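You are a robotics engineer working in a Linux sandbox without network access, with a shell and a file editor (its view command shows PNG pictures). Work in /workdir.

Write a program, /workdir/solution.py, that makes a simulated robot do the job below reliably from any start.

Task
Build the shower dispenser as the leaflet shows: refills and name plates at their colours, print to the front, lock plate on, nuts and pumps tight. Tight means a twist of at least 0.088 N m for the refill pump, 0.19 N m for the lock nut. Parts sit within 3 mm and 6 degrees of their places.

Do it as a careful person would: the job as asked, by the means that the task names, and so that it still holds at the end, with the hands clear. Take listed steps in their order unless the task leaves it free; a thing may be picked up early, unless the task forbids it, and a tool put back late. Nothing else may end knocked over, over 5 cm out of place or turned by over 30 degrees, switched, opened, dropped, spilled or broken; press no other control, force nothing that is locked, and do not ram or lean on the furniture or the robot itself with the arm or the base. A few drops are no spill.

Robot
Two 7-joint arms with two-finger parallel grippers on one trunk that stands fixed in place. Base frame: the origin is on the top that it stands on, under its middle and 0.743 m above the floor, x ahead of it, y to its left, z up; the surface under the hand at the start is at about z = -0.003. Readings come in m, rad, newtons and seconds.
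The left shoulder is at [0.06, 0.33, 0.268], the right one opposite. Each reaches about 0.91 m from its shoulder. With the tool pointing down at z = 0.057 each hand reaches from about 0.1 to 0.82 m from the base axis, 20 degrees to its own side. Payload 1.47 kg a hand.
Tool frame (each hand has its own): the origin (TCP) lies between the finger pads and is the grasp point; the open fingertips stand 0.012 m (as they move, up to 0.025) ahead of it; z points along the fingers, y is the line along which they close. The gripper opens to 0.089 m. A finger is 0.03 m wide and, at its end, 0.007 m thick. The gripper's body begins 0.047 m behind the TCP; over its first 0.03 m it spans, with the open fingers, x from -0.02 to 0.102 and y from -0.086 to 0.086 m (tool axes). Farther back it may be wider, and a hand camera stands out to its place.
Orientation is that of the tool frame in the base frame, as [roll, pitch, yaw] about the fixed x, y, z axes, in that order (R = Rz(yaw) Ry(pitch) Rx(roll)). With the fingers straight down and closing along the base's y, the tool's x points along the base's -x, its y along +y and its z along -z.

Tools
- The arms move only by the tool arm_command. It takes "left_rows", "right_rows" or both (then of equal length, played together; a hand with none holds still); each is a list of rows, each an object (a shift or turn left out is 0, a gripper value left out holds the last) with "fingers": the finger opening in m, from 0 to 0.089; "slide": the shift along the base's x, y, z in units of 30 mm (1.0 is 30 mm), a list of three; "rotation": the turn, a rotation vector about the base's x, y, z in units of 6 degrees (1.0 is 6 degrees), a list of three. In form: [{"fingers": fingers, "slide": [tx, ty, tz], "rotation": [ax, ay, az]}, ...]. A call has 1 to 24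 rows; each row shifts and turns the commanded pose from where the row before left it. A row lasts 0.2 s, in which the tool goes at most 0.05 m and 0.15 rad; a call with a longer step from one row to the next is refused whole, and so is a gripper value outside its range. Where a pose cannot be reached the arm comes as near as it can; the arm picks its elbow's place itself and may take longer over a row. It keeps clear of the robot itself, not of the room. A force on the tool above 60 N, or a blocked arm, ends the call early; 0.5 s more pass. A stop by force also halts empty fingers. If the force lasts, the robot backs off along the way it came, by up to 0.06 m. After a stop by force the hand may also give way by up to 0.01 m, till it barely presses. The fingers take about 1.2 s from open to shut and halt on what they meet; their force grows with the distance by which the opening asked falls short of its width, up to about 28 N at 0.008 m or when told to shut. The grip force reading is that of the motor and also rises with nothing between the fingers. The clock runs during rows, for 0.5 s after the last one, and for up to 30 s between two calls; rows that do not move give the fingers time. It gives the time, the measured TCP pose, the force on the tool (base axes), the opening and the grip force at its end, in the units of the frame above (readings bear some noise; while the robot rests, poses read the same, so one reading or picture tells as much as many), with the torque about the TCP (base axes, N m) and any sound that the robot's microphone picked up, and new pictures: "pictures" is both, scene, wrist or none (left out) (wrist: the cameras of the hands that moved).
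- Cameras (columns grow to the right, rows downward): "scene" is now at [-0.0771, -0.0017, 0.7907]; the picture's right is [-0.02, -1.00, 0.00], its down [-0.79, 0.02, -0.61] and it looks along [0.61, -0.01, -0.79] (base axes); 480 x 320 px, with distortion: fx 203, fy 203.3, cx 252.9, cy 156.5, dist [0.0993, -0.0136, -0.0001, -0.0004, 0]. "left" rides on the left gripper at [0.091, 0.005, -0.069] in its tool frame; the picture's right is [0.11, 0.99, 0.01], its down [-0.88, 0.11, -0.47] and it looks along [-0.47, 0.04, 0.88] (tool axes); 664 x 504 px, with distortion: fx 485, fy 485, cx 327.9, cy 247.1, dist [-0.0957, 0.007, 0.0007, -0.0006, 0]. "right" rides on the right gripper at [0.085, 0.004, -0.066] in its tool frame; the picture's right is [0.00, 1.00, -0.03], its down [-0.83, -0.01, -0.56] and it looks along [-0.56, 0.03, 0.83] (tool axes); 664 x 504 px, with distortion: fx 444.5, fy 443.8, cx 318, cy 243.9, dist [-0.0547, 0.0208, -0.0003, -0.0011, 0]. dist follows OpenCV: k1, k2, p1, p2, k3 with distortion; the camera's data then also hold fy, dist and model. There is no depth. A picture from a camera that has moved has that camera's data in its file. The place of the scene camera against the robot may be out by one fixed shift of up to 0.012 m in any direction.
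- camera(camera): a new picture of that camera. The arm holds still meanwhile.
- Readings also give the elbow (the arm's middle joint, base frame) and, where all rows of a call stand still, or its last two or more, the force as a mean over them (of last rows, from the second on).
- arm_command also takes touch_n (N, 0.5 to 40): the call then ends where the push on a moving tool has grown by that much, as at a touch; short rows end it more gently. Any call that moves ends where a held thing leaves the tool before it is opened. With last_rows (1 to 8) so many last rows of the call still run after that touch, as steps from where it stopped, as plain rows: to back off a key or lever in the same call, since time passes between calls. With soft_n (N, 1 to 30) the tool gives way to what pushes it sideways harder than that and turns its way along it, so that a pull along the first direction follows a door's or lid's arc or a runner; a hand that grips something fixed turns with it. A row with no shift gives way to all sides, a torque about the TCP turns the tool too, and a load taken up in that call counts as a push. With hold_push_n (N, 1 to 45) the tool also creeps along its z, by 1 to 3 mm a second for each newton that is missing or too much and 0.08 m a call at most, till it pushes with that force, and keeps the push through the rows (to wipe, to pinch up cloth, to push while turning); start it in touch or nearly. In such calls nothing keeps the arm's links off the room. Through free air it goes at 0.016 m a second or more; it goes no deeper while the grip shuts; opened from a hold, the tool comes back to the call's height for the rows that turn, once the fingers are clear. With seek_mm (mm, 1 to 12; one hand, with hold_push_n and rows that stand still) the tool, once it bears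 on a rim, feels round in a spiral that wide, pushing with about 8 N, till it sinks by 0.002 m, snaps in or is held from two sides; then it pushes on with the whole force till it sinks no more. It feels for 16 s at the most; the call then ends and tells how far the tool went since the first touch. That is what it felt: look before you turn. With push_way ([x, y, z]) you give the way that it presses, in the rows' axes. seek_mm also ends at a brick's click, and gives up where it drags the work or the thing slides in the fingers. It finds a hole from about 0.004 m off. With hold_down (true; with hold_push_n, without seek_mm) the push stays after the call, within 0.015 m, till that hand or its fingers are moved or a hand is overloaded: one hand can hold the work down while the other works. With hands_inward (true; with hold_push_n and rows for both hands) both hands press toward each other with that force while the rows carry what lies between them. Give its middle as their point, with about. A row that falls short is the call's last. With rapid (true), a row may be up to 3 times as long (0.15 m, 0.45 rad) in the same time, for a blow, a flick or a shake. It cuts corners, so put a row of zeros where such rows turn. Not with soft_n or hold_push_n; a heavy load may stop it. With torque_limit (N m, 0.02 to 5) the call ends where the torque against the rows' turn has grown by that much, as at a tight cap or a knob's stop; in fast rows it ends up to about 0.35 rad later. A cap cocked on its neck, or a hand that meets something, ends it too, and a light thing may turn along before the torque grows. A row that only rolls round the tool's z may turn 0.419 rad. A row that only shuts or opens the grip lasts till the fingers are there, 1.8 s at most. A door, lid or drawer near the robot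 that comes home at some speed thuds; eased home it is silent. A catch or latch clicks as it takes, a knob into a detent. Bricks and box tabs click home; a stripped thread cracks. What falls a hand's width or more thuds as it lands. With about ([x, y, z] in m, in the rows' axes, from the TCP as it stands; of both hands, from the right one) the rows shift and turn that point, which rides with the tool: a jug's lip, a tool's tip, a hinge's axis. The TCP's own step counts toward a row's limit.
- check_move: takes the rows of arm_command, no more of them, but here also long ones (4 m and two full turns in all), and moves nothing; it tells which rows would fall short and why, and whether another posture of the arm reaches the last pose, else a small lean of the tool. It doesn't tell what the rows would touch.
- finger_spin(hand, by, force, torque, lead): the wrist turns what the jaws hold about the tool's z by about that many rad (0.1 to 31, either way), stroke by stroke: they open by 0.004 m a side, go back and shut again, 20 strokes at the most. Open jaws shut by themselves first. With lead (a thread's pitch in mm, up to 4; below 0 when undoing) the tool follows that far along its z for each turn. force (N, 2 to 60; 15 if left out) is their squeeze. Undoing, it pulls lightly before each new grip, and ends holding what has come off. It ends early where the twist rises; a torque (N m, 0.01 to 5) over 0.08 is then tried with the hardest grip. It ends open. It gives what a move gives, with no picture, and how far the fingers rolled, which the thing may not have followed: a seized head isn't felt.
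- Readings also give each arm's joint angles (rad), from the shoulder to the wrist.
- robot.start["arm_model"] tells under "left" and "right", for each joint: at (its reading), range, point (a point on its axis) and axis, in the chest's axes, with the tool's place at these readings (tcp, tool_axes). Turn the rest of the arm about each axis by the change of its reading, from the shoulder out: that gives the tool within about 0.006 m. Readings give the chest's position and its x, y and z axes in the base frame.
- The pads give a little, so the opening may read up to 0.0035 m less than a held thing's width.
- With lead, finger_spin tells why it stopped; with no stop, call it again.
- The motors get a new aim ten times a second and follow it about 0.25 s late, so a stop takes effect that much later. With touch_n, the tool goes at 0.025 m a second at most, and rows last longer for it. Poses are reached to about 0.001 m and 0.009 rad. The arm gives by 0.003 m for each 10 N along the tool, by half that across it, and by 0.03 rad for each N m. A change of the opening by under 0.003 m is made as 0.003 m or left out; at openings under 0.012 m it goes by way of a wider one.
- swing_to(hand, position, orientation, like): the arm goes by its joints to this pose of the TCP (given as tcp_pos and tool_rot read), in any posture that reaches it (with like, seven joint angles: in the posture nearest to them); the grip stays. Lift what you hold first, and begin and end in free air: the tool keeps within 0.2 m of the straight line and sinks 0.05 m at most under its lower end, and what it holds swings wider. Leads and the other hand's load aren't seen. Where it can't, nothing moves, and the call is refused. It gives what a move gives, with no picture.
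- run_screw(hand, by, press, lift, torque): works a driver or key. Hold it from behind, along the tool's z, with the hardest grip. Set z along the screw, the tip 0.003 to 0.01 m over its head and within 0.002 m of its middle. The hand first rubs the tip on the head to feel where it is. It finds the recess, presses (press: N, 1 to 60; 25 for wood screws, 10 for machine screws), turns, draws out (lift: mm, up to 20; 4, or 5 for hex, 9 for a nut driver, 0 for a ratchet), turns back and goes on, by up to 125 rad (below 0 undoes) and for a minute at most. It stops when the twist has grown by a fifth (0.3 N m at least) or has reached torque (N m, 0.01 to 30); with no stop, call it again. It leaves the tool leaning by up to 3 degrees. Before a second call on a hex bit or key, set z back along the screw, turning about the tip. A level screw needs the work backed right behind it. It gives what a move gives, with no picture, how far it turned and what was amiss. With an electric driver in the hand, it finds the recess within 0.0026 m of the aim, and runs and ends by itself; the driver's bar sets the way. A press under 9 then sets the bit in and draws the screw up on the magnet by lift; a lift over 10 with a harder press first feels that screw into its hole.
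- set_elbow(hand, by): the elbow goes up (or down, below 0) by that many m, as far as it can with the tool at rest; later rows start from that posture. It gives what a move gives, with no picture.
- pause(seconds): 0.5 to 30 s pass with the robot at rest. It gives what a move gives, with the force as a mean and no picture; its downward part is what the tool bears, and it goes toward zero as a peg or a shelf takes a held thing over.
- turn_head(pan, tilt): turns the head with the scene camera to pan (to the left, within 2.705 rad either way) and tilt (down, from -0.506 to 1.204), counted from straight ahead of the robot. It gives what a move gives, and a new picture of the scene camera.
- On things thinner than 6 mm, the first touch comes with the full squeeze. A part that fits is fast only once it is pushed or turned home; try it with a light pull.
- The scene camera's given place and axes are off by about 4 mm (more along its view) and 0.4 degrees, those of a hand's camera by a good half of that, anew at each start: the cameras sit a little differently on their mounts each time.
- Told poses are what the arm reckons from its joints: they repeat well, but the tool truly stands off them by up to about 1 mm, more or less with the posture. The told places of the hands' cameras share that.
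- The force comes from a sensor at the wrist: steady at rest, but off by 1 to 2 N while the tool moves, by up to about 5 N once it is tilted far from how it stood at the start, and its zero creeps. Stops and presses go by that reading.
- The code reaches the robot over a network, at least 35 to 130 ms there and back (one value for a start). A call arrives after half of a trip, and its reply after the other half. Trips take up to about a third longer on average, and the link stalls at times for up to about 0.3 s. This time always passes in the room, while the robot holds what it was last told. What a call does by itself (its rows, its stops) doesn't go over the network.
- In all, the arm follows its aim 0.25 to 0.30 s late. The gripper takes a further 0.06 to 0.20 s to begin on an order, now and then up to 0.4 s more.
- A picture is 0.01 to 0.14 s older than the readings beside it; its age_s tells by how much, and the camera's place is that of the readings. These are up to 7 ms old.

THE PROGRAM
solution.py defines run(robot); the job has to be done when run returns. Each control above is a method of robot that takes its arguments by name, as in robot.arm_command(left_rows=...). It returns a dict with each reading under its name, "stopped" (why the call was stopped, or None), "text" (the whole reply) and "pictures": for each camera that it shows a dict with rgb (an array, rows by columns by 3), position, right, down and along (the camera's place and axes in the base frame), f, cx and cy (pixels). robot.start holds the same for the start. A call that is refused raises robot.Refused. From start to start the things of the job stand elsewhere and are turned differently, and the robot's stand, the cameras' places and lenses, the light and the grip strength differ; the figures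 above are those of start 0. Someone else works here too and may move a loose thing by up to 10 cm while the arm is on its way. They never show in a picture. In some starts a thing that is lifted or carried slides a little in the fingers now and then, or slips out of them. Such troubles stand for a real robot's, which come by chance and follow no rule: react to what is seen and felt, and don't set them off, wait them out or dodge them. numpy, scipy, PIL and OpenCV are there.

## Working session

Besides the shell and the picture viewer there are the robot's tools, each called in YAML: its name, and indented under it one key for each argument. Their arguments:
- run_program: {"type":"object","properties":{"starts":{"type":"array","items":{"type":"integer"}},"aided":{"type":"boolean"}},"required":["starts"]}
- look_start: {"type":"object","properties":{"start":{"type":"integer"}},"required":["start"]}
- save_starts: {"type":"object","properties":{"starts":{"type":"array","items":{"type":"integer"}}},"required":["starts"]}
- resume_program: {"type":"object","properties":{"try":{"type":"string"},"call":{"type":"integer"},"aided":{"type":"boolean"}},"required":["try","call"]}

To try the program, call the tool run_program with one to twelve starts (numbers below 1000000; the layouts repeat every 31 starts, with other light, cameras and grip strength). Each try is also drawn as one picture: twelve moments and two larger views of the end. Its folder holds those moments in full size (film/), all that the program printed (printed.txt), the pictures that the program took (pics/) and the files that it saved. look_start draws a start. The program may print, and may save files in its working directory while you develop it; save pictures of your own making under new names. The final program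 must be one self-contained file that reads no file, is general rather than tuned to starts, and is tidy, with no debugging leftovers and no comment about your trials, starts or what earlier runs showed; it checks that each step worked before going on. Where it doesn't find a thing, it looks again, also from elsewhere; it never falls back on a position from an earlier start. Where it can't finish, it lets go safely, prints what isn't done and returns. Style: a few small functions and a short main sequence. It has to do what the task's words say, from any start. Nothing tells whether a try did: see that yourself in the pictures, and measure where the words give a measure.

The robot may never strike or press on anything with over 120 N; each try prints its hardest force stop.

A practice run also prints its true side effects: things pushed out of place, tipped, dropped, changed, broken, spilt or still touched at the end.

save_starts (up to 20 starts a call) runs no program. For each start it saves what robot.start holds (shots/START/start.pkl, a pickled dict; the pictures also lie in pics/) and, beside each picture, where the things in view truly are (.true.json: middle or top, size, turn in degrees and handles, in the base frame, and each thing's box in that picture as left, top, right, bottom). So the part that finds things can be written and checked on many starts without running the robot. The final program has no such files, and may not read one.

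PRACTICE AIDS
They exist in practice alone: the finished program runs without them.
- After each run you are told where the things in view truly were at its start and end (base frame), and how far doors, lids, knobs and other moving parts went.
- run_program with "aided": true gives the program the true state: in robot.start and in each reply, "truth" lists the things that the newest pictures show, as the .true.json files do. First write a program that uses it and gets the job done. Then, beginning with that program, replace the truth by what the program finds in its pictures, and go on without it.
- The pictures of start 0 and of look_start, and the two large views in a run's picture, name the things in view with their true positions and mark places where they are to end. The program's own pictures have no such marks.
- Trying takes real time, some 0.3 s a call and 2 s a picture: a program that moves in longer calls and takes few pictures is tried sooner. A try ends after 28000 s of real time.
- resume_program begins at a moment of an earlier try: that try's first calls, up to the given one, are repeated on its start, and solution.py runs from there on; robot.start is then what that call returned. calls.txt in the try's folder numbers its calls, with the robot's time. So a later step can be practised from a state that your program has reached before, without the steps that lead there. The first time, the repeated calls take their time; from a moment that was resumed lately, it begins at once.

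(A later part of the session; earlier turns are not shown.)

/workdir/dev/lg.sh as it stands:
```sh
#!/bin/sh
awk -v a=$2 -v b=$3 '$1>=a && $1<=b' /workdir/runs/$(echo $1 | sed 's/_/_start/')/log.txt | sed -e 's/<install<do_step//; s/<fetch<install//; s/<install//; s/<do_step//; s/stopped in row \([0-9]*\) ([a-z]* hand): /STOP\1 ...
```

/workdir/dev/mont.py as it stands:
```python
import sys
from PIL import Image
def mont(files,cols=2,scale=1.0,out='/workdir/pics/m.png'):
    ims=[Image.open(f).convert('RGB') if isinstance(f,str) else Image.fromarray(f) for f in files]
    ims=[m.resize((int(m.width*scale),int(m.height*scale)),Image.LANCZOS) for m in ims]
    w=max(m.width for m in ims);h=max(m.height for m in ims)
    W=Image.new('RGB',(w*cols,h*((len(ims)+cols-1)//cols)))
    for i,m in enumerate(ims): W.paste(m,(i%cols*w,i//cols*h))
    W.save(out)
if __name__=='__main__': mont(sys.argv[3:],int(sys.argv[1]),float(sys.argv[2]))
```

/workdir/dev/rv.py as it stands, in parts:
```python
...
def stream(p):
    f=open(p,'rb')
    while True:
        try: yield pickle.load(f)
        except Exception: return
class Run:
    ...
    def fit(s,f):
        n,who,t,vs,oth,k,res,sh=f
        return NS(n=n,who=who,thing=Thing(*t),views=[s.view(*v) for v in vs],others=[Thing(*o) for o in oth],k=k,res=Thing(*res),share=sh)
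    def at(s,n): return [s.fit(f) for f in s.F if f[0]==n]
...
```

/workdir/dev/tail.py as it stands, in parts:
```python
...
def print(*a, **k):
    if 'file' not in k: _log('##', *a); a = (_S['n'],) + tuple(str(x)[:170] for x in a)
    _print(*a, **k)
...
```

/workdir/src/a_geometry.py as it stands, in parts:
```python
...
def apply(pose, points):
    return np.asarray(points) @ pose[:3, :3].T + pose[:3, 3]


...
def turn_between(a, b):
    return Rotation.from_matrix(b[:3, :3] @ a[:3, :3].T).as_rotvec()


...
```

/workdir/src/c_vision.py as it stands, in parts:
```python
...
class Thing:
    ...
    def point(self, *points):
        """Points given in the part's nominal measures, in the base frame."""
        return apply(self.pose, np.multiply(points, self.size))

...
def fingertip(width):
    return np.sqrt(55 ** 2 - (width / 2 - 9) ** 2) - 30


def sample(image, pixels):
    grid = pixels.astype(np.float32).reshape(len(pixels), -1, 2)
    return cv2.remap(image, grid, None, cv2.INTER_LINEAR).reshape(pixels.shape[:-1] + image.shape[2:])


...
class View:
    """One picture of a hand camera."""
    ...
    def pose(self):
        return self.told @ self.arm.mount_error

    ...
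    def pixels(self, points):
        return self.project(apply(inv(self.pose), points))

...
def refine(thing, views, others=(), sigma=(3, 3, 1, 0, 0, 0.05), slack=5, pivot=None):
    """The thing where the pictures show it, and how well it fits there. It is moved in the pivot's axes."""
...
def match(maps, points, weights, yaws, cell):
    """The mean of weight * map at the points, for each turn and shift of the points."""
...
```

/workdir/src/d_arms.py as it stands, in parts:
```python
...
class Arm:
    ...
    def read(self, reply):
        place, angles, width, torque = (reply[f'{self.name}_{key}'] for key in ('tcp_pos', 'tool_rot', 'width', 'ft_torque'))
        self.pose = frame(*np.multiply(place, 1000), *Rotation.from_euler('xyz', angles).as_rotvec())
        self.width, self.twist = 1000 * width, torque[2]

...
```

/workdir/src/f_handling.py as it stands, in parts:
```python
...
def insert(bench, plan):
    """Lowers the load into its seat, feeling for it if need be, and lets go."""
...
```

```bash
cd /workdir && sed -i 's/s\/<install<do_step\/\/;/s\/<run\/\/g; s\/; the commanded pose.*\/\/;/' dev/lg.sh && cat > dev/st.py <<'E'
from rv import *
from collections import defaultdict
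from itertools import groupby
G=defaultdict(list)
for d in sorted(glob.glob('/workdir/runs/'+sys.argv[1]+'_*')):
    for (n,who,kind),F in groupby(stream(d+'/fits.pkl'),lambda f:(f[0],f[1].split('<')[0],f[2][0])):
        F=list(F);b=max(F,key=lambda f:f[7]);a=F[0]
        if who=='see_load':
            load=kind
            if b[7]>a[7]+.1: print(d[-7:],n,kind,'%.2f %.2f'%(a[7],b[7]),(b[6][1]-a[2][1])[:3,3].round(1),np.degrees(turn_between(a[2][1],b[6][1])).round(1))
        if who not in('detect','find_stand'): G[who,kind,load if who=='take_aim' else ''].append(b[7])
for k in sorted(G): print(*k,len(G[k]),np.percentile(G[k],[0,10,50,100]))
E
python3 dev/st.py 024; dev/lg.sh 024_42 246 254 150
```

```text
start34 188 name plate 0.56 0.80 [-0.1  0.4 -0.1] [ 1.7 -0.3  0.1]
start34 215 name plate 0.56 0.92 [0.  1.2 1.2] [ 0.9 -0.2  0.2]
start34 266 name plate 0.58 0.91 [0.1 1.2 1. ] [ 0.8 -0.2  0.2]
start34 280 name plate 0.70 0.92 [0.2 0.6 0.4] [ 1.2 -0.2  0.2]
start41 106 refill 0.67 0.79 [-0.2 -0.  -0.7] [ 0.4 -0.3  0. ]
start41 170 refill 0.62 0.72 [ 0.4  0.2 -0.3] [ 0.5 -0.3 -0. ]
start41 202 name plate 0.66 0.78 [ 0.7 -0.6  0.8] [-0.2 -0.2 -0.2]
start41 231 name plate 0.73 0.86 [ 0.9 -0.9  0.7] [-0.1 -0.2  0.2]
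start41 263 name plate 0.69 0.85 [ 1.1 -0.8  1.8] [-0.  -0.  -0.3]
start41 273 name plate 0.63 0.76 [-1.   0.9 -1.8] [-0.3 -0.4  0.1]
start41 276 name plate 0.71 0.87 [ 1.4 -1.   1.3] [-0.2 -0.3  0.1]
start41 554 pump 0.52 0.65 [ 0.4  0.6 -1. ] [ 0.   0.6 -0.1]
start41 680 pump 0.62 0.78 [ 0.6 -0.3 -2. ] [ 0.  -0.3  0.4]
start41 750 pump 0.64 0.77 [ 0.3  0.2 -1.6] [-0.  -0.1  0.4]
start42 131 refill 0.49 0.67 [ 0.3  0.  -6.7] [ 0.1  0.6 -0. ]
start42 134 refill 0.59 0.77 [-0.4 -0.6  0.9] [-0.1 -0.7  0. ]
start42 192 name plate 0.46 0.91 [-0.   0.4 -3. ] [ 0.6 -0.2 -0.2]
start42 195 name plate 0.73 0.85 [0.2 1.  0.9] [-0.2  0.   0. ]
start42 222 name plate 0.57 0.89 [0.4 1.6 0.9] [ 0.6 -0.1 -0.1]
start42 296 name plate 0.60 0.91 [0.3 0.9 1.7] [ 0.7 -0.2 -0. ]
start42 332 lock plate 0.77 0.87 [-0.2  0.2 -0.4] [ 0.   0.1 -0. ]
start45 131 refill 0.56 0.78 [ 0.6 -0.4 -3. ] [-0.1 -0.4 -0. ]
start45 193 name plate 0.60 0.90 [-0.7 -1.9  1.4] [ 0.5 -0.2  0.1]
start45 224 name plate 0.64 0.90 [-1.  -1.7  0.8] [ 0. -0.  0.]
start45 251 name plate 0.54 0.93 [ 0.3  0.4 -2.3] [-0.2  0.   0.1]
start45 254 name plate 0.60 0.90 [-0.9 -1.5  1.8] [ 0.1 -0.   0.1]
start49 104 refill 0.61 0.86 [-0.3 -0.1 -3.4] [0.  0.1 0. ]
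start49 130 refill 0.67 0.78 [-0.5  0.2  0.4] [ 0.1  0.4 -0. ]
start49 183 name plate 0.43 0.90 [ 0.1  0.8 -3.4] [ 0.6 -0.1  0.1]
start49 289 name plate 0.44 0.92 [0.2 0.3 1. ] [-0.  0.  0.]
start49 431 nut 0.41 0.73 [ 1.5 -0.2 -1.6] [-0.3 -1.4 -0. ]
start52 193 name plate 0.80 0.91 [1.7 0.5 1.3] [ 0.1 -0.3  0.2]
start52 219 name plate 0.56 0.90 [1.1 0.5 1.3] [ 0.2 -0.6  0.1]
start52 229 name plate 0.70 0.88 [-1.3 -0.3 -1.5] [-0.1  0.2  0.1]
start52 232 name plate 0.71 0.86 [0.9 0.1 1.4] [ 0.1 -0.4  0.1]
start52 241 name plate 0.76 0.88 [-0.8 -0.4 -1. ] [-0.1  0.3  0.1]
start52 285 name plate 0.65 0.81 [  1.5   0.5 -11.6] [ 0.5 -1.6  0.1]
start54 220 name plate 0.67 0.93 [-0.5  0.9  1.1] [-0. -0. -0.]
start54 594 pump 0.55 0.67 [ 0.   0.8 -1. ] [ 0.  -0.   0.5]
start54 597 pump 0.69 0.82 [-1.2 -0.4 -1.2] [ 0.  -0.   0.1]
start55 164 refill 0.56 0.67 [ 1.  -3.3  1.1] [-1.2 -0.3  0. ]
start55 194 name plate 0.63 0.85 [2.3 0.7 1. ] [0.  0.1 0.2]
start57 136 refill 0.36 0.55 [ 0.3  0.  -3.5] [ 0.1  0.2 -0. ]
start57 159 refill 0.64 0.78 [-1.2  0.1  0.9] [0.1 0.3 0. ]
start57 186 name plate 0.66 0.92 [0.  0.6 0.8] [ 0.7 -0.3 -0.5]
start57 217 name plate 0.58 0.91 [0.5 1.5 0.7] [ 0.8 -0.3 -0.3]
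start57 224 name plate 0.82 0.92 [-0.2  0.5  0.9] [-0.8  0.3  0.1]
start57 249 name plate 0.57 0.89 [-0.1  0.2  0.3] [ 0.8 -0.3  0.3]
start57 278 lock plate 0.28 0.90 [-0.4  0.2 -3.8] [ 0.1  0.2 -0. ]
start57 305 nut 0.55 0.72 [ 1.   0.3 -2.3] [ 0.  -0.1 -0. ]
start58 101 refill 0.39 0.69 [ 0.  -0.3 -5.6] [-0. -0. -0.]
start58 237 name plate 0.76 0.86 [-0.4 -0.6  0.5] [-0.6  0.3 -0.3]
start58 440 nut 0.59 0.73 [-2.7  1.5 -4.2] [1.4 2.4 0. ]
start58 444 nut 0.51 0.71 [-0.1  0.1  0.2] [ 1.4  2.4 -0. ]
check_seat lock plate  9 [0.8  0.81 0.87 0.91]
check_seat name plate  32 [0.13 0.57 0.76 0.93]
check_seat nut  7 [0.59 0.6  0.65 0.71]
check_seat pump  14 [0.71 0.73 0.8  0.84]
check_seat refill  36 [0.   0.   0.8  0.91]
inspect lock plate  22 [0.55 0.56 0.93 0.98]
inspect name plate  39 [0.   0.87 0.9  0.94]
inspect nut  22 [0.14 0.19 0.7  0.84]
inspect pump  11 [0.76 0.77 0.8  0.87]
inspect refill  32 [0.85 0.9  0.92 0.95]
pick lock plate  16 [0.89 0.9  0.91 0.96]
pick name plate  32 [0.6  0.7  0.79 0.93]
pick nut  13 [0.   0.29 0.7  0.78]
pick pump  11 [0.76 0.79 0.82 0.88]
pick refill  30 [0.67 0.76 0.81 0.9 ]
see_load lock plate  39 [0.75 0.76 0.86 0.94]
see_load name plate  95 [0.69 0.8  0.9  0.94]
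see_load nut  29 [0.55 0.64 0.69 0.9 ]
see_load pump  49 [0.65 0.74 0.78 0.87]
see_load refill  61 [0.14 0.67 0.78 0.88]
survey stand  49 [0.71 0.72 0.77 0.91]
take_aim refill pump 39 [0.   0.   0.   0.89]
take_aim stand lock plate 32 [0.   0.   0.   0.91]
take_aim stand name plate 70 [0.61 0.69 0.77 0.86]
take_aim stand nut 24 [0.65 0.7  0.78 0.86]
take_aim stand pump 39 [0.56 0.76 0.83 0.92]
take_aim stand refill 60 [0.69 0.74 0.81 0.9 ]
246 442 move<pick r [536.8 -225.5 45.2] y-174.6 F [0.0, -0.3, -0.5] T 0.0 w69.5 
247 444 grip<pick r [536.6 -225.6 45.6] y-174.6 F [0.1, -0.4, -0.4] T 0.01 w46.0 
248 446 move<fly<travel r [536.4 -225.9 237.6] y-174.5 F [-0.1, -0.1, -0.5] T 0.0 w46.0 
249 449 swing<fly<travel r [489.9 -82.7 237. ] y82.5 F [-0.8, 0.7, -0.4] T 0.01 w8.5 [0.4 0.1 0.1 1.9 -0. 1.1 -0.9] stopped (right hand): the held thi
249 449 TEXT ['heard: thud']
249 449 SETBACK swing<fly<travel stopped (right hand): the held thing left the tool
250 450 move<fly<travel r [491.6 -85.5 238.2] y82.3 F [-0.2, -0.6, -0.6] T 0.0 w0.0 
251 453 swing<fly<travel r [536.6 -225.7 237.9] y-174.5 F [-0.3, 0.0, -0.7] T 0.01 w0.0 [0.2 0.1 0. 1.9 0. 1.1 -3. ] 
252 454 move<fly<travel r [536.5 -225.6 237.9] y-174.6 F [-0.3, -0.3, -0.8] T 0.01 w0.0 
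254 455 SETBACK see_load<set_down<free_hands the orange name plate has left the fingers
254 455 FREED
```

```bash
cd /workdir && dev/lg.sh 024_52 207 249 135 | grep -v "swing\|<fly\|##\|descend" | sed 's/<take_aim<insert//; s/ T [-0-9.]*//'
```

```text
207 386 grip<pick r [564.1 -220.5 220.3] y179.1 F [0.1, -0.3, -0.2] w66.1 
210 394 FIT pick purple name plate 0.69 [564.2 -220.5 -3.3] [-90.5 0. ] d [-0.2 0.3 -0.1] [0. 0. 0.6]
211 396 move<pick r [564. -220.3 37.8] y179.6 F [0.1, 0.1, -0.1] w66.1 
212 398 grip<pick r [563.7 -220.4 37.5] y179.6 F [-0.4, -0.1, 0.1] w42.0 
216 406 FIT see_load purple name plate 0.84 [609.9 -5.5 194.9] [104.2 0.2] d [0.4 -0.1 -0. ] [0. -0.1 -0.1]
216 406 FIT see_load purple name plate 0.85 [609.8 -5.5 194.5] [104.3 0.9] d [0.3 -0.1 7.6] [0.2 -0.9 -0. ]
216 406 FIT take_aim<insert stand 0.80 [558.2 -18.5 -7. ] [104.3 0. ] d [-0.5 -0. 0. ] [0. 0. 0.2]
219 415 FIT see_load purple name plate 0.56 [608. -5.6 29.6] [104.3 0.2] d [-0.4 -0.1 -0. ] [0. -0. 0.]
219 415 FIT see_load purple name plate 0.90 [609.5 -5. 30.9] [104.4 0.8] d [1.1 0.5 1.3] [0.2 -0.6 0.1]
219 415 FIT take_aim<insert stand 0.71 [558.2 -18. -7. ] [104.4 0. ] d [-0.1 0.5 0. ] [0. 0. 0.1]
220 418 insert r [608.1 -4.6 51.8] y14.5 F [0.6, -0.2, 0.7] w42.0 STOP6 touch
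221 419 insert r [608.7 -4.6 51.4] y14.4 F [-0.3, -0.1, 4.3] w42.0 
223 420 FIT see_load<insert purple name plate 0.85 [609.5 -4.7 11.9] [104.2 0.4] d [0. -0. -0.] [-0. 0. -0.2]
223 420 FIT see_load<insert purple name plate 0.79 [609.3 -4.7 12. ] [104.2 0.7] d [-0.2 -0.1 0.1] [-0.2 0.7 -0.2]
224 438 insert r [609.6 -3.6 51.4] y16.6 F [-4.3, -0.9, 5.3] w42.0 
224 438 TEXT ['the right tool went since the first touch: [0.0008, 0.001, -0.0001]']
224 438 SETBACK insert the purple name plate does not go into its seat
229 443 FIT see_load purple name plate 0.70 [608.4 -4.9 195.2] [105.5 0.1] d [0.2 0.1 -0. ] [-0. 0.1 0.9]
229 443 FIT see_load purple name plate 0.88 [606.9 -5.4 193.6] [104.7 0. ] d [-1.3 -0.3 6.5] [-0.1 0.2 0.1]
229 443 FIT take_aim<insert stand 0.79 [559.1 -18.4 -7. ] [105.3 0. ] d [1. -0.5 0. ] [0. 0. 0.9]
232 452 FIT see_load purple name plate 0.71 [608.6 -4.8 29.2] [105. 0.1] d [-0.5 0.1 0. ] [0. -0.2 -0.2]
232 452 FIT see_load purple name plate 0.86 [610.1 -4.8 30.6] [105.3 0.4] d [0.9 0.1 1.4] [0.1 -0.4 0.1]
232 452 FIT take_aim<insert stand 0.70 [558.9 -18.4 -7. ] [105.3 0. ] d [-0.2 0. 0. ] [0. 0. 0.1]
233 455 insert r [609.6 -4.7 51.6] y15.2 F [-0.1, -0.2, 0.3] w42.0 STOP6 touch
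234 456 insert r [609.2 -4.4 51.5] y15.2 F [-0.3, -0.3, 4.0] w42.0 
236 457 FIT see_load<insert purple name plate 0.84 [609.8 -4.3 11.8] [105. 0.2] d [0.4 0.3 -0. ] [-0. 0. -0.2]
236 457 FIT see_load<insert purple name plate 0.88 [608.3 -4.8 10.6] [105. 0.6] d [-1.2 -0.3 6.8] [-0.2 0.6 -0.2]
237 474 insert r [609.7 -3.4 51.5] y16.0 F [-0.5, -1.3, 4.3] w42.0 
237 474 TEXT ['the right tool went since the first touch: [0.0005, 0.0009, -0.0003]']
237 474 SETBACK insert the purple name plate does not go into its seat
241 478 FIT see_load purple name plate 0.76 [608.9 -4.9 194.9] [106.2 0.2] d [0.1 0. -0. ] [-0. 0.1 0.7]
241 478 FIT see_load purple name plate 0.88 [607.9 -5.3 193.9] [105.6 0.4] d [-0.8 -0.4 -1. ] [-0.1 0.3 0.1]
241 478 FIT take_aim<insert stand 0.79 [559.3 -18.8 -7. ] [105.7 0. ] d [0.3 -0.4 0. ] [0. 0. 0.4]
244 488 FIT see_load purple name plate 0.72 [609.3 -4.6 29.6] [105.5 0.3] d [0.2 0.1 -0. ] [0. -0.2 -0.1]
244 488 FIT see_load purple name plate 0.80 [610.1 -4.3 30.6] [105.5 0.6] d [1.1 0.3 1. ] [0.1 -0.5 -0.1]
244 488 FIT take_aim<insert stand 0.70 [559.3 -18.5 -7. ] [105.8 0. ] d [0. 0.3 0. ] [0. 0. 0.1]
245 490 insert r [609.6 -4.1 51.7] y16.1 F [-0.3, -0.2, 0.6] w42.0 STOP6 touch
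246 492 grip<let_go<insert r [609.6 -4.1 51.7] y16.1 F [0.0, -0.4, -0.7] w45.8 
248 493 FIT check_seat purple name plate 0.90 [609.2 -4.1 5.9] [105.8 0. ] d [0.1 0.2 0.3] [0. 0. -0.1]
248 493 DONE purple name plate
248 493 PLAN ('right', 'teal name plate', array([-90., 0.]), [(array([12. , 65.8]), '-0.2'), (array([1.8, 46.2]), '-0.3')]) dt0.4
```

```bash
cd /workdir && cat > dev/t15.py <<'E'
from rv import *
import re
for d in sorted(glob.glob('/workdir/runs/02[24]_*')):
    V={v[0]:(v[3],v[4],v[5]) for v in stream(d+'/views.pkl')};F=list(stream(d+'/fits.pkl'));L=open(d+'/log.txt').read().split('\n');seen=set()
    for l in L:
        m=re.match(r'(\d+) \d+ +insert\S* ([lr]) \[(.*?)\]',l)
        if not m or int(m[1])-1 not in V: continue
        n=int(m[1])-1;fs=[f for f in F if f[0]==n]
        if fs[0][2][0]!='name plate' or fs[-1][2][0]!='stand' or fs[0][2][3] in seen: continue
        seen.add(fs[0][2][3]);st=Thing(*fs[-1][6]);T=V[n][1].copy();T[:3,3]=np.fromstring(m[3],sep=' ');r=inv(st.pose)@T
        neck=apply(inv(T),st.point((round(r[0,3]/56)*56,-11.7,130.1),(round(r[0,3]/56)*56,-21,109.7)))
        print(d[-11:],n,m[2],'s%.2f'%st.size,r[:3,3].round(1),'cam',r[1,0].round(1),'lean',r[1,2].round(2),'over %.1f'%(r[2,3]-(13+26)*st.size-fingertip(43*st.size)+(7 if '022' in d else 8)),neck[:,[0,2]].round(1).tolist())
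E
python3 dev/t15.py | awk 'NR%1==0' | cut -c1-140 | sort -k12 | awk '{print}' | tail -48 | awk 'NR%2==1 || /over [3-9]|over 1[0-9]/'
```

```text
024_start58 212 l s1.04 [  0.3 -55.5  56.2] cam -1.0 lean -0.0 over 0.4 [[-43.1, -78.9], [-33.5, -57.7]]
024_start55 224 r s1.06 [ -0.2 -55.7  57.6] cam -1.0 lean -0.0 over 0.9 [[-43.1, -80.6], [-33.3, -58.9]]
024_start41 263 l s1.06 [  0.2 -55.4  69.8] cam -1.0 lean -0.0 over 13.3 [[-42.9, -68.0], [-33.1, -46.4]]
024_start54 220 r s1.06 [ -0.2 -54.9  69.9] cam -1.0 lean -0.0 over 13.4 [[-42.5, -67.6], [-32.7, -46.1]]
022_start41 222 r s1.06 [-58.6 -55.7  71. ] cam -1.0 lean -0.0 over 13.4 [[-43.3, -66.9], [-33.5, -45.3]]
024_start54 251 r s1.06 [ 59.1 -55.7  70.2] cam -1.0 lean -0.0 over 13.7 [[-43.3, -67.3], [-33.5, -45.8]]
024_start52 219 r s0.97 [  0.5 -51.7  58.8] cam -1.0 lean -0.0 over 5.2 [[-40.3, -67.7], [-31.3, -47.9]]
022_start39 285 r s1.02 [ 57.  -53.3  62.2] cam -1.0 lean -0.0 over 6.0 [[-41.4, -70.5], [-31.9, -49.7]]
024_start49 285 r s0.95 [ 52.4 -50.6  63.7] cam -1.0 lean 0.0 over 10.9 [[-39.6, -59.5], [-30.8, -40.2]]
024_start49 217 r s0.95 [ -0.4 -51.   63.9] cam -1.0 lean 0.0 over 11.1 [[-40.0, -59.3], [-31.2, -40.0]]
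022_start35 240 r s0.99 [ 55.3 -51.7  67.8] cam -1.0 lean 0.0 over 12.5 [[-40.2, -61.2], [-31.0, -41.0]]
022_start33 336 r s1.06 [ -0.6 -52.8  59.7] cam -1.0 lean 0.0 over 2.0 [[-40.7, -78.5], [-30.7, -56.9]]
024_start55 251 l s1.06 [ 58.9 -57.6  62.5] cam -1.0 lean 0.0 over 5.8 [[-45.3, -75.5], [-35.4, -53.9]]
024_start34 215 r s0.95 [ -1.  -50.4  58.8] cam -1.0 lean 0.0 over 6.0 [[-39.5, -64.4], [-30.6, -45.1]]
024_start52 271 l s0.97 [ 54.6 -52.1  59.6] cam -1.0 lean 0.0 over 6.0 [[-40.9, -66.8], [-31.8, -47.0]]
024_start57 252 l s1.03 [ 57.  -54.7  66.7] cam -1.0 lean 0.01 over 11.1 [[-43.3, -66.9], [-33.5, -46.0]]
024_start57 220 r s1.03 [ -0.3 -55.   67.5] cam -1.0 lean 0.01 over 11.9 [[-43.7, -66.0], [-33.9, -45.1]]
022_start41 196 l s1.06 [ -0.1 -57.7  57.7] cam -1.0 lean 0.07 over 0.1 [[-50.8, -76.8], [-39.5, -55.9]]
022_start35 188 r s0.99 [ -0.1 -52.7  55.7] cam -1.0 lean 0.07 over 0.4 [[-46.0, -70.4], [-35.4, -50.9]]
022_start33 243 r s1.06 [ 59.2 -56.4  69.8] cam -1.0 lean 0.07 over 12.0 [[-48.8, -65.4], [-37.4, -44.4]]
022_start40 239 l s0.97 [ 53.9 -52.5  59.2] cam -1.0 lean 0.07 over 4.8 [[-45.8, -63.5], [-35.4, -44.5]]
024_start45 224 r s1.07 [  0.2 -56.3  70.5] cam -1.0 lean 0.1 over 13.7 [[-50.6, -63.3], [-38.5, -42.6]]
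024_start42 195 r s1.06 [ -0.5 -57.7  60.1] cam -1.0 lean 0.11 over 3.4 [[-53.7, -72.5], [-41.5, -52.1]]
024_start45 193 r s1.07 [ 59.7 -58.3  71.1] cam -1.0 lean 0.25 over 14.3 [[-61.1, -54.0], [-46.1, -35.4]]
024_start58 183 r s1.04 [ 58.5 -60.5  59.2] cam -1.0 lean 0.25 over 3.4 [[-65.6, -61.5], [-51.0, -43.4]]
024_start34 266 r s0.95 [ 51.9 -50.5  64. ] cam -1.0 lean 0.0 over 11.3 [[-39.5, -59.3], [-30.6, -39.9]]
022_start39 188 r s1.02 [ -0.4 -54.8  57. ] cam -1.0 lean 0.06 over 0.8 [[-47.3, -73.1], [-36.6, -52.9]]
024_start41 202 r s1.06 [ 60.4 -61.3  61. ] cam -1.0 lean 0.25 over 4.5 [[-66.3, -62.3], [-51.4, -43.8]]
024_start34 188 r s0.95 [-54.2 -53.3  54.4] cam -1.0 lean 0.1 over 1.6 [[-48.8, -64.4], [-38.1, -46.1]]
022_start40 210 r s0.97 [-53.6 -51.5  65.3] cam -1.0 lean -0.0 over 10.9 [[-40.1, -60.6], [-31.1, -40.9]]
024_start57 189 r s1.03 [-57.6 -57.1  68.4] cam -1.0 lean 0.11 over 12.8 [[-52.1, -60.2], [-40.3, -40.4]]
022_start39 214 r s1.02 [-57.7 -53.   69.7] cam -1.0 lean -0.0 over 13.5 [[-40.8, -63.2], [-31.4, -42.4]]
024_start58 240 l s1.04 [-58.2 -55.7  69.3] cam -1.0 lean 0.0 over 13.5 [[-43.7, -65.5], [-34.0, -44.4]]
024_start42 296 l s1.06 [-59.9 -57.8  70.8] cam -1.0 lean 0.1 over 14.1 [[-51.7, -62.6], [-39.8, -42.0]]
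024_start49 186 r s0.95 [-53.4 -51.9  68.5] cam -1.0 lean 0.11 over 15.7 [[-46.6, -49.9], [-35.7, -31.7]]
024_start55 194 r s1.06 [-59.2 -59.7  72.5] cam -1.0 lean 0.25 over 15.8 [[-62.1, -51.9], [-47.2, -33.3]]
024_start45 254 r s1.07 [-59.5 -57.1  72.8] cam -1.0 lean 0.1 over 16.0 [[-51.1, -60.9], [-39.0, -40.3]]
024_start41 231 r s1.06 [-58.7 -60.6  73.1] cam -1.0 lean 0.25 over 16.6 [[-62.7, -50.6], [-47.8, -32.1]]
024_start54 194 r s1.06 [-59.4 -61.2  60.1] cam -1.0 lean 0.25 over 3.6 [[-66.5, -62.9], [-51.6, -44.5]]
022_start35 214 r s0.99 [-55.8 -52.2  59.6] cam -1.0 lean 0.0 over 4.3 [[-40.6, -69.5], [-31.3, -49.3]]
```

```bash
cd /workdir && cat > dev/t16.py <<'E'
from rv import *
import re
kind=sys.argv[1]
for d in sorted(glob.glob('/workdir/runs/'+sys.argv[2]+'_*')):
    F=list(stream(d+'/fits.pkl'));cur=None;o=[]
    for l in open(d+'/log.txt'):
        m=re.match(r'(\d+) \d+ +(insert|grip<let_go)\S* ([lr]) \[(.*?)\] y(\S+)',l)
        if not m: continue
        n=int(m[1])-1;fs=[f for f in F if f[0]==n];p=np.fromstring(m[4],sep=' ')
        if m[2]=='insert' and any(f[2][0]=='stand' for f in fs):
            cur=fs[0][2][0]==kind
            if cur:
                st=Thing(*[f for f in fs if f[2][0]=='stand'][0][6]);p0=p;y0=float(m[5]);a=fs[0];b=max(fs[1:5],key=lambda f:f[7]);sl=b[7]>a[7]+.12
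                o.append(f'| {n}{m[3]}'+(' slid %.1f'%(st.pose[:3,1]@(b[6][1]-a[6][1])[:3,3]) if sl else ''))
        elif cur and m[2]!='insert': o.append(str((st.pose[:3,:3].T@(p-p0)).round(1).tolist())+' %.1f'%(float(m[5])-y0))
    if o: print(d[-2:],*o)
E
python3 dev/t16.py "name plate" 024; python3 - <<'E'
import sys; sys.path.insert(0,'/workdir/dev')
from rv import *
ims=[]
for r,n in (('024_52',219),('024_52',223),('024_57',220),('024_45',193)):
    R=Run(r);F=R.at(n);v=F[0].views[0];c=v.pixels(F[0].res.place).astype(int)
    ims.append(cv2.resize((255*(v.lens['rgb'][c[1]-70:c[1]+90,c[0]-190:c[0]+110]/255)**.6).astype(np.uint8),None,fx=2,fy=2,interpolation=cv2.INTER_CUBIC))
mont(ims,2)
E
```

```text
34 | 188r slid -0.6 [0.1, 0.0, 0.0] 0.0 | 215r slid -1.7 [2.2, -1.3, -2.3] 0.8 | 266r slid -1.5 | 280r slid -0.9 [-7.7, 231.6, -11.4] 91.0
41 | 202r [-0.6, 0.5, -0.1] 0.0 | 231r slid -1.1 [-1.9, -2.1, -12.3] 0.6 | 263l slid -1.7 | 276l slid -1.4 [-0.5, -2.7, -10.8] -0.6
42 | 195r slid -1.0 [0.0, 0.0, -0.1] 0.0 | 222r slid -1.6 [1.7, -0.3, 0.2] 0.1 | 296l slid -1.5 [-0.9, -1.9, -11.1] -0.1 [122.7, -240.5, -31.7] -105.7 [123.5, -241.1, -31.8] -105.7 [123.9, -240.9, -31.8] -105.8 [125.0, -240.5, -32.4] -105.7
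45 | 193r slid -2.1 [-0.2, 0.7, -12.2] 1.1 | 224r slid -1.0 [-0.3, -1.7, -8.7] 0.8 | 254r slid -1.9 [-1.2, -1.5, -12.1] 0.3
49 | 186r [1.2, 0.2, -11.4] 0.1 | 217r [2.4, 1.6, -8.6] -0.7 [229.7, -44.5, -22.1] -33.7 | 285r [0.8, 1.0, -6.7] 0.4
52 | 193l [-0.1, 0.0, -0.1] 0.0 | 219r slid -1.7 | 232r slid -1.5 | 244r [0.0, 0.0, 0.0] 0.0 | 271l | 285l slid -1.1 [-0.1, 0.0, -0.1] -0.1
54 | 194r [0.1, -0.1, -0.1] 0.0 | 220r slid -1.1 [1.7, -0.4, -11.2] -0.2 | 251r [2.5, 0.6, -11.4] 0.1 [-252.8, -262.6, -30.6] -113.1
55 | 194r slid -1.7 [-1.8, -2.0, -12.3] 0.2 | 224r [1.2, 0.2, 0.5] 0.0 | 251l [0.9, 1.0, 0.0] 0.0 [256.5, -93.3, -23.1] -29.9
57 | 189r [0.7, 1.5, -11.7] -0.6 | 220r [2.3, 0.9, -11.6] -0.2 | 252l [0.6, 0.0, -6.2] 0.0
58 | 183r [0.0, 0.0, 0.0] 0.0 | 212l [-0.9, -0.2, -0.2] 0.0 | 240l [-0.3, 0.9, -7.5] 0.2
```

View /workdir/pics/m.png

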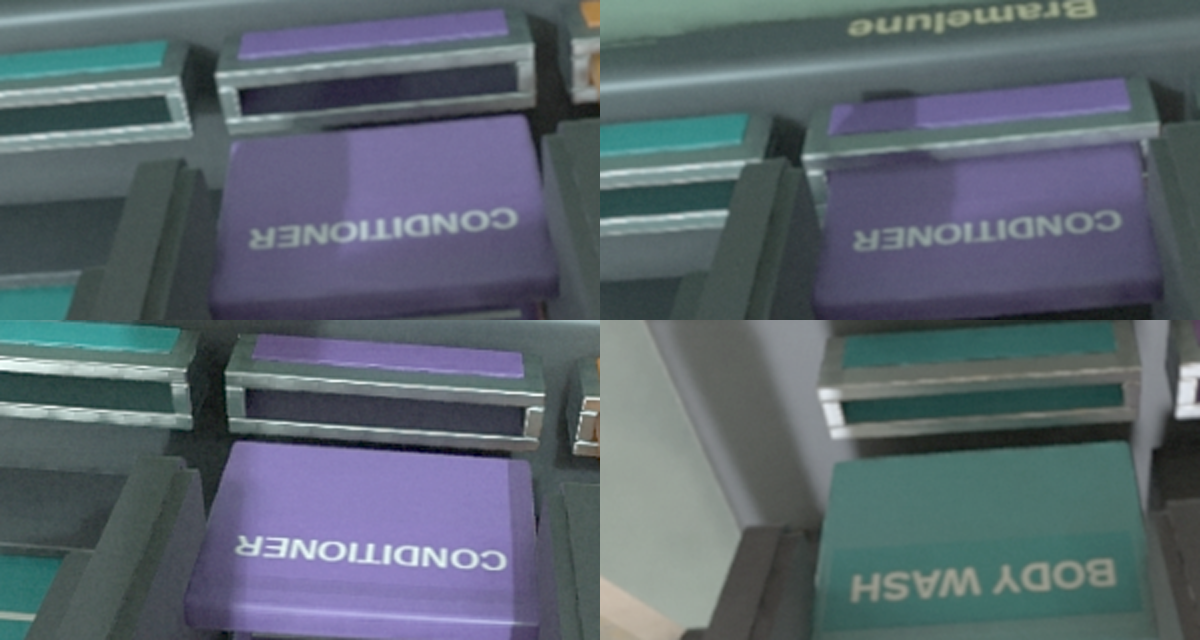

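```bash
cd /workdir && cat > dev/t17.py <<'E'
from rv import *
def mk(g):
    def nearest_edges(self, pixels, normals, reach):
        steps = np.arange(-reach - 1, reach + 1.01, 0.5)
        lines = pixels[:, None] + normals[:, None] * steps[:, None]
        along = (normals[:, ::-1] * [1, -1])[:, None]
        raw = sum(sample(self.tone, lines + k * along) for k in (-2, -1, 0, 1, 2)) / 5 + 20
        profile = raw**g/(2*g)/raw.mean(1,keepdims=True)**(g-.5)
        slope = norm(profile[:, 2:] - profile[:, :-2], axis=2)
        before, here, after = slope[:, :-2], slope[:, 1:-1], slope[:, 2:]
        score = ((here > before) & (here >= after)) * np.sqrt(here) * np.exp(-(steps[2:-2] / reach) ** 2)
        offset = steps[2:-2] + 0.25 * (after - before) / np.maximum(2 * here - before - after, 1e-6)
        top = np.arange(len(score)), score.argmax(1)
        strength = (score[top] > 0) * np.clip(here[top] / self.grain / 3 - 0.7, 0, 1)
        return np.where(strength > 0, offset[top], 0), strength
    return nearest_edges
P=[];I=[]
for r in '34 41 42 45 49 52 54 55 57 58'.split():
    R=Run('024_'+r);F=[f for f in R.F if f[1].startswith('see_load<take') and f[2][0]=='name plate' and f[5]['slack']==0]
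    P+=[(R.fit(a),R.fit(b)) for a,b in zip(F,F[1:]) if b[0]==a[0]+3][:2]
    for k in ('refill','pump','lock plate','nut','name plate'): I+=[R.fit(f) for f in [f for f in R.F if f[1].startswith('pick') and f[2][0]==k][:1]]
    I+=[R.fit(f) for f in [f for f in R.F if f[1].startswith('take_aim') and f[2][0]=='stand'][1:2]]
for g in (.5,1,1.5,2,2.5):
    View.nearest_edges=mk(g);D=[];S=[]
    for a,b in P:
        z=[]
        for f in a,b:
            t,sh=refine(f.thing,f.views,f.others,sigma=(3,.3,3,0,.004,.02),slack=0,pivot=f.k['pivot']);z.append(apply(inv(f.views[0].tool),t.place)[2]);S.append(sh)
        D.append(z[0]-z[1])
    print(g,'%.2f %.2f'%(np.mean(D),np.std(D)),'%.2f'%np.mean(S),{k:round(float(np.mean([refine(f.thing,f.views,f.others,**f.k)[1] for f in I if f.thing.kind==k])),2) for k in set(f.thing.kind for f in I)})
E
python3 dev/t17.py
```

```text
0.5 0.80 1.05 0.86 {'refill': 0.81, 'name plate': 0.8, 'nut': 0.68, 'lock plate': 0.93, 'pump': 0.81, 'stand': 0.81}
1 0.32 1.05 0.87 {'refill': 0.81, 'name plate': 0.79, 'nut': 0.68, 'lock plate': 0.89, 'pump': 0.8, 'stand': 0.79}
1.5 -0.09 1.03 0.87 {'refill': 0.81, 'name plate': 0.78, 'nut': 0.67, 'lock plate': 0.86, 'pump': 0.8, 'stand': 0.77}
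2 -0.44 1.08 0.87 {'refill': 0.8, 'name plate': 0.77, 'nut': 0.68, 'lock plate': 0.83, 'pump': 0.78, 'stand': 0.75}
2.5 -0.74 1.07 0.87 {'refill': 0.79, 'name plate': 0.74, 'nut': 0.67, 'lock plate': 0.81, 'pump': 0.77, 'stand': 0.72}
```

```bash
cd /workdir && f() { dev/lg.sh $1 $2 $3 140 | grep -v "swing\|<fly\|##\|descend\|grip<look\|detect" | sed 's/<take_aim<insert//; s/ T [-0-9.]*//'; echo; }; f 024_55 338 364; f 024_57 304 335
```

```text
340 626 FIT check_seat lock plate 0.88 [458.7 87.7 112. ] [-78. 0.] d [3.1 0.8 -0.8] [0. 0. -0.3]
343 630 FIT check_seat lock plate 0.87 [458.7 87.8 112.1] [-77.9 0. ] d [3. 0.9 -0.7] [0. 0. -0.2]
343 630 SETBACK check_seat the lock plate is not in its place
343 630 FREED
363 655 FIT survey stand 0.71 [458.3 87.8 -6.1] [102.3 0. ] d [2.7 0.9 0.1] [0. 0. 0.]
363 655 SURVEY ['lock plate', 'pump', 'pump', 'pump', 'brass nut', 'brass nut'] dt11
363 655 PLAN None dt0.1

305 546 FIT see_load brass nut 0.55 [666. -47.4 194.5] [71. 0.2] d [-1.7 0.1 -0.3] [-0. 0. 0.]
305 546 FIT see_load brass nut 0.72 [668.7 -47.2 192.5] [71. 0.3] d [1. 0.3 5.7] [0. -0.1 -0. ]
305 546 FIT take_aim<insert stand 0.78 [572.8 -15.2 -0.1] [160.9 0. ] d [-0.1 0.3 0. ] [0. 0. -0.2]
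308 550 FIT see_load brass nut 0.67 [667.9 -47.8 149.3] [71. 0.3] d [0.3 0.1 0. ] [0. -0. -0.]
308 550 FIT see_load brass nut 0.67 [666.6 -47.9 150.1] [71. 0.3] d [-0.9 0. 0.8] [-0. 0.5 0. ]
308 550 FIT take_aim<insert stand 0.86 [572.6 -15.1 -0.1] [160.9 0. ] d [-0.1 0.2 0. ] [0. 0. -0.]
309 553 insert l [663.2 -48.8 158.5] y-176.5 F [0.0, -0.4, -0.3] w26.5 STOP7 touch
310 555 grip<let_go<insert l [662.3 -48.7 158.4] y-176.4 F [-0.1, -0.1, -0.6] w50.8 
311 556 grip<wind_up<screw l [662.4 -48.7 158.4] y-176.5 F [-0.1, -0.1, -0.5] w31.5 
312 558 move<wind_up<screw l [666.9 -45.2 148.2] y-174.5 F [-0.1, -0.5, -0.7] w31.5 STOP2 touch
312 558 SETBACK move<wind_up<screw STOP2 touch
312 558 FREED
334 590 FIT survey stand 0.73 [574.2 -12.6 0.3] [162.6 0. ] d [1.5 2.4 0.4] [0. 0. 1.7]
334 590 SURVEY ['pump', 'pump', 'pump', 'brass nut', 'brass nut'] dt9
334 590 PLAN ('right', 'brass nut', array([22.5, 0. ]), [(array([12. , 50.8]), '0.9'), (array([12. , 50.8]), '-0.7')]) dt1.3
```

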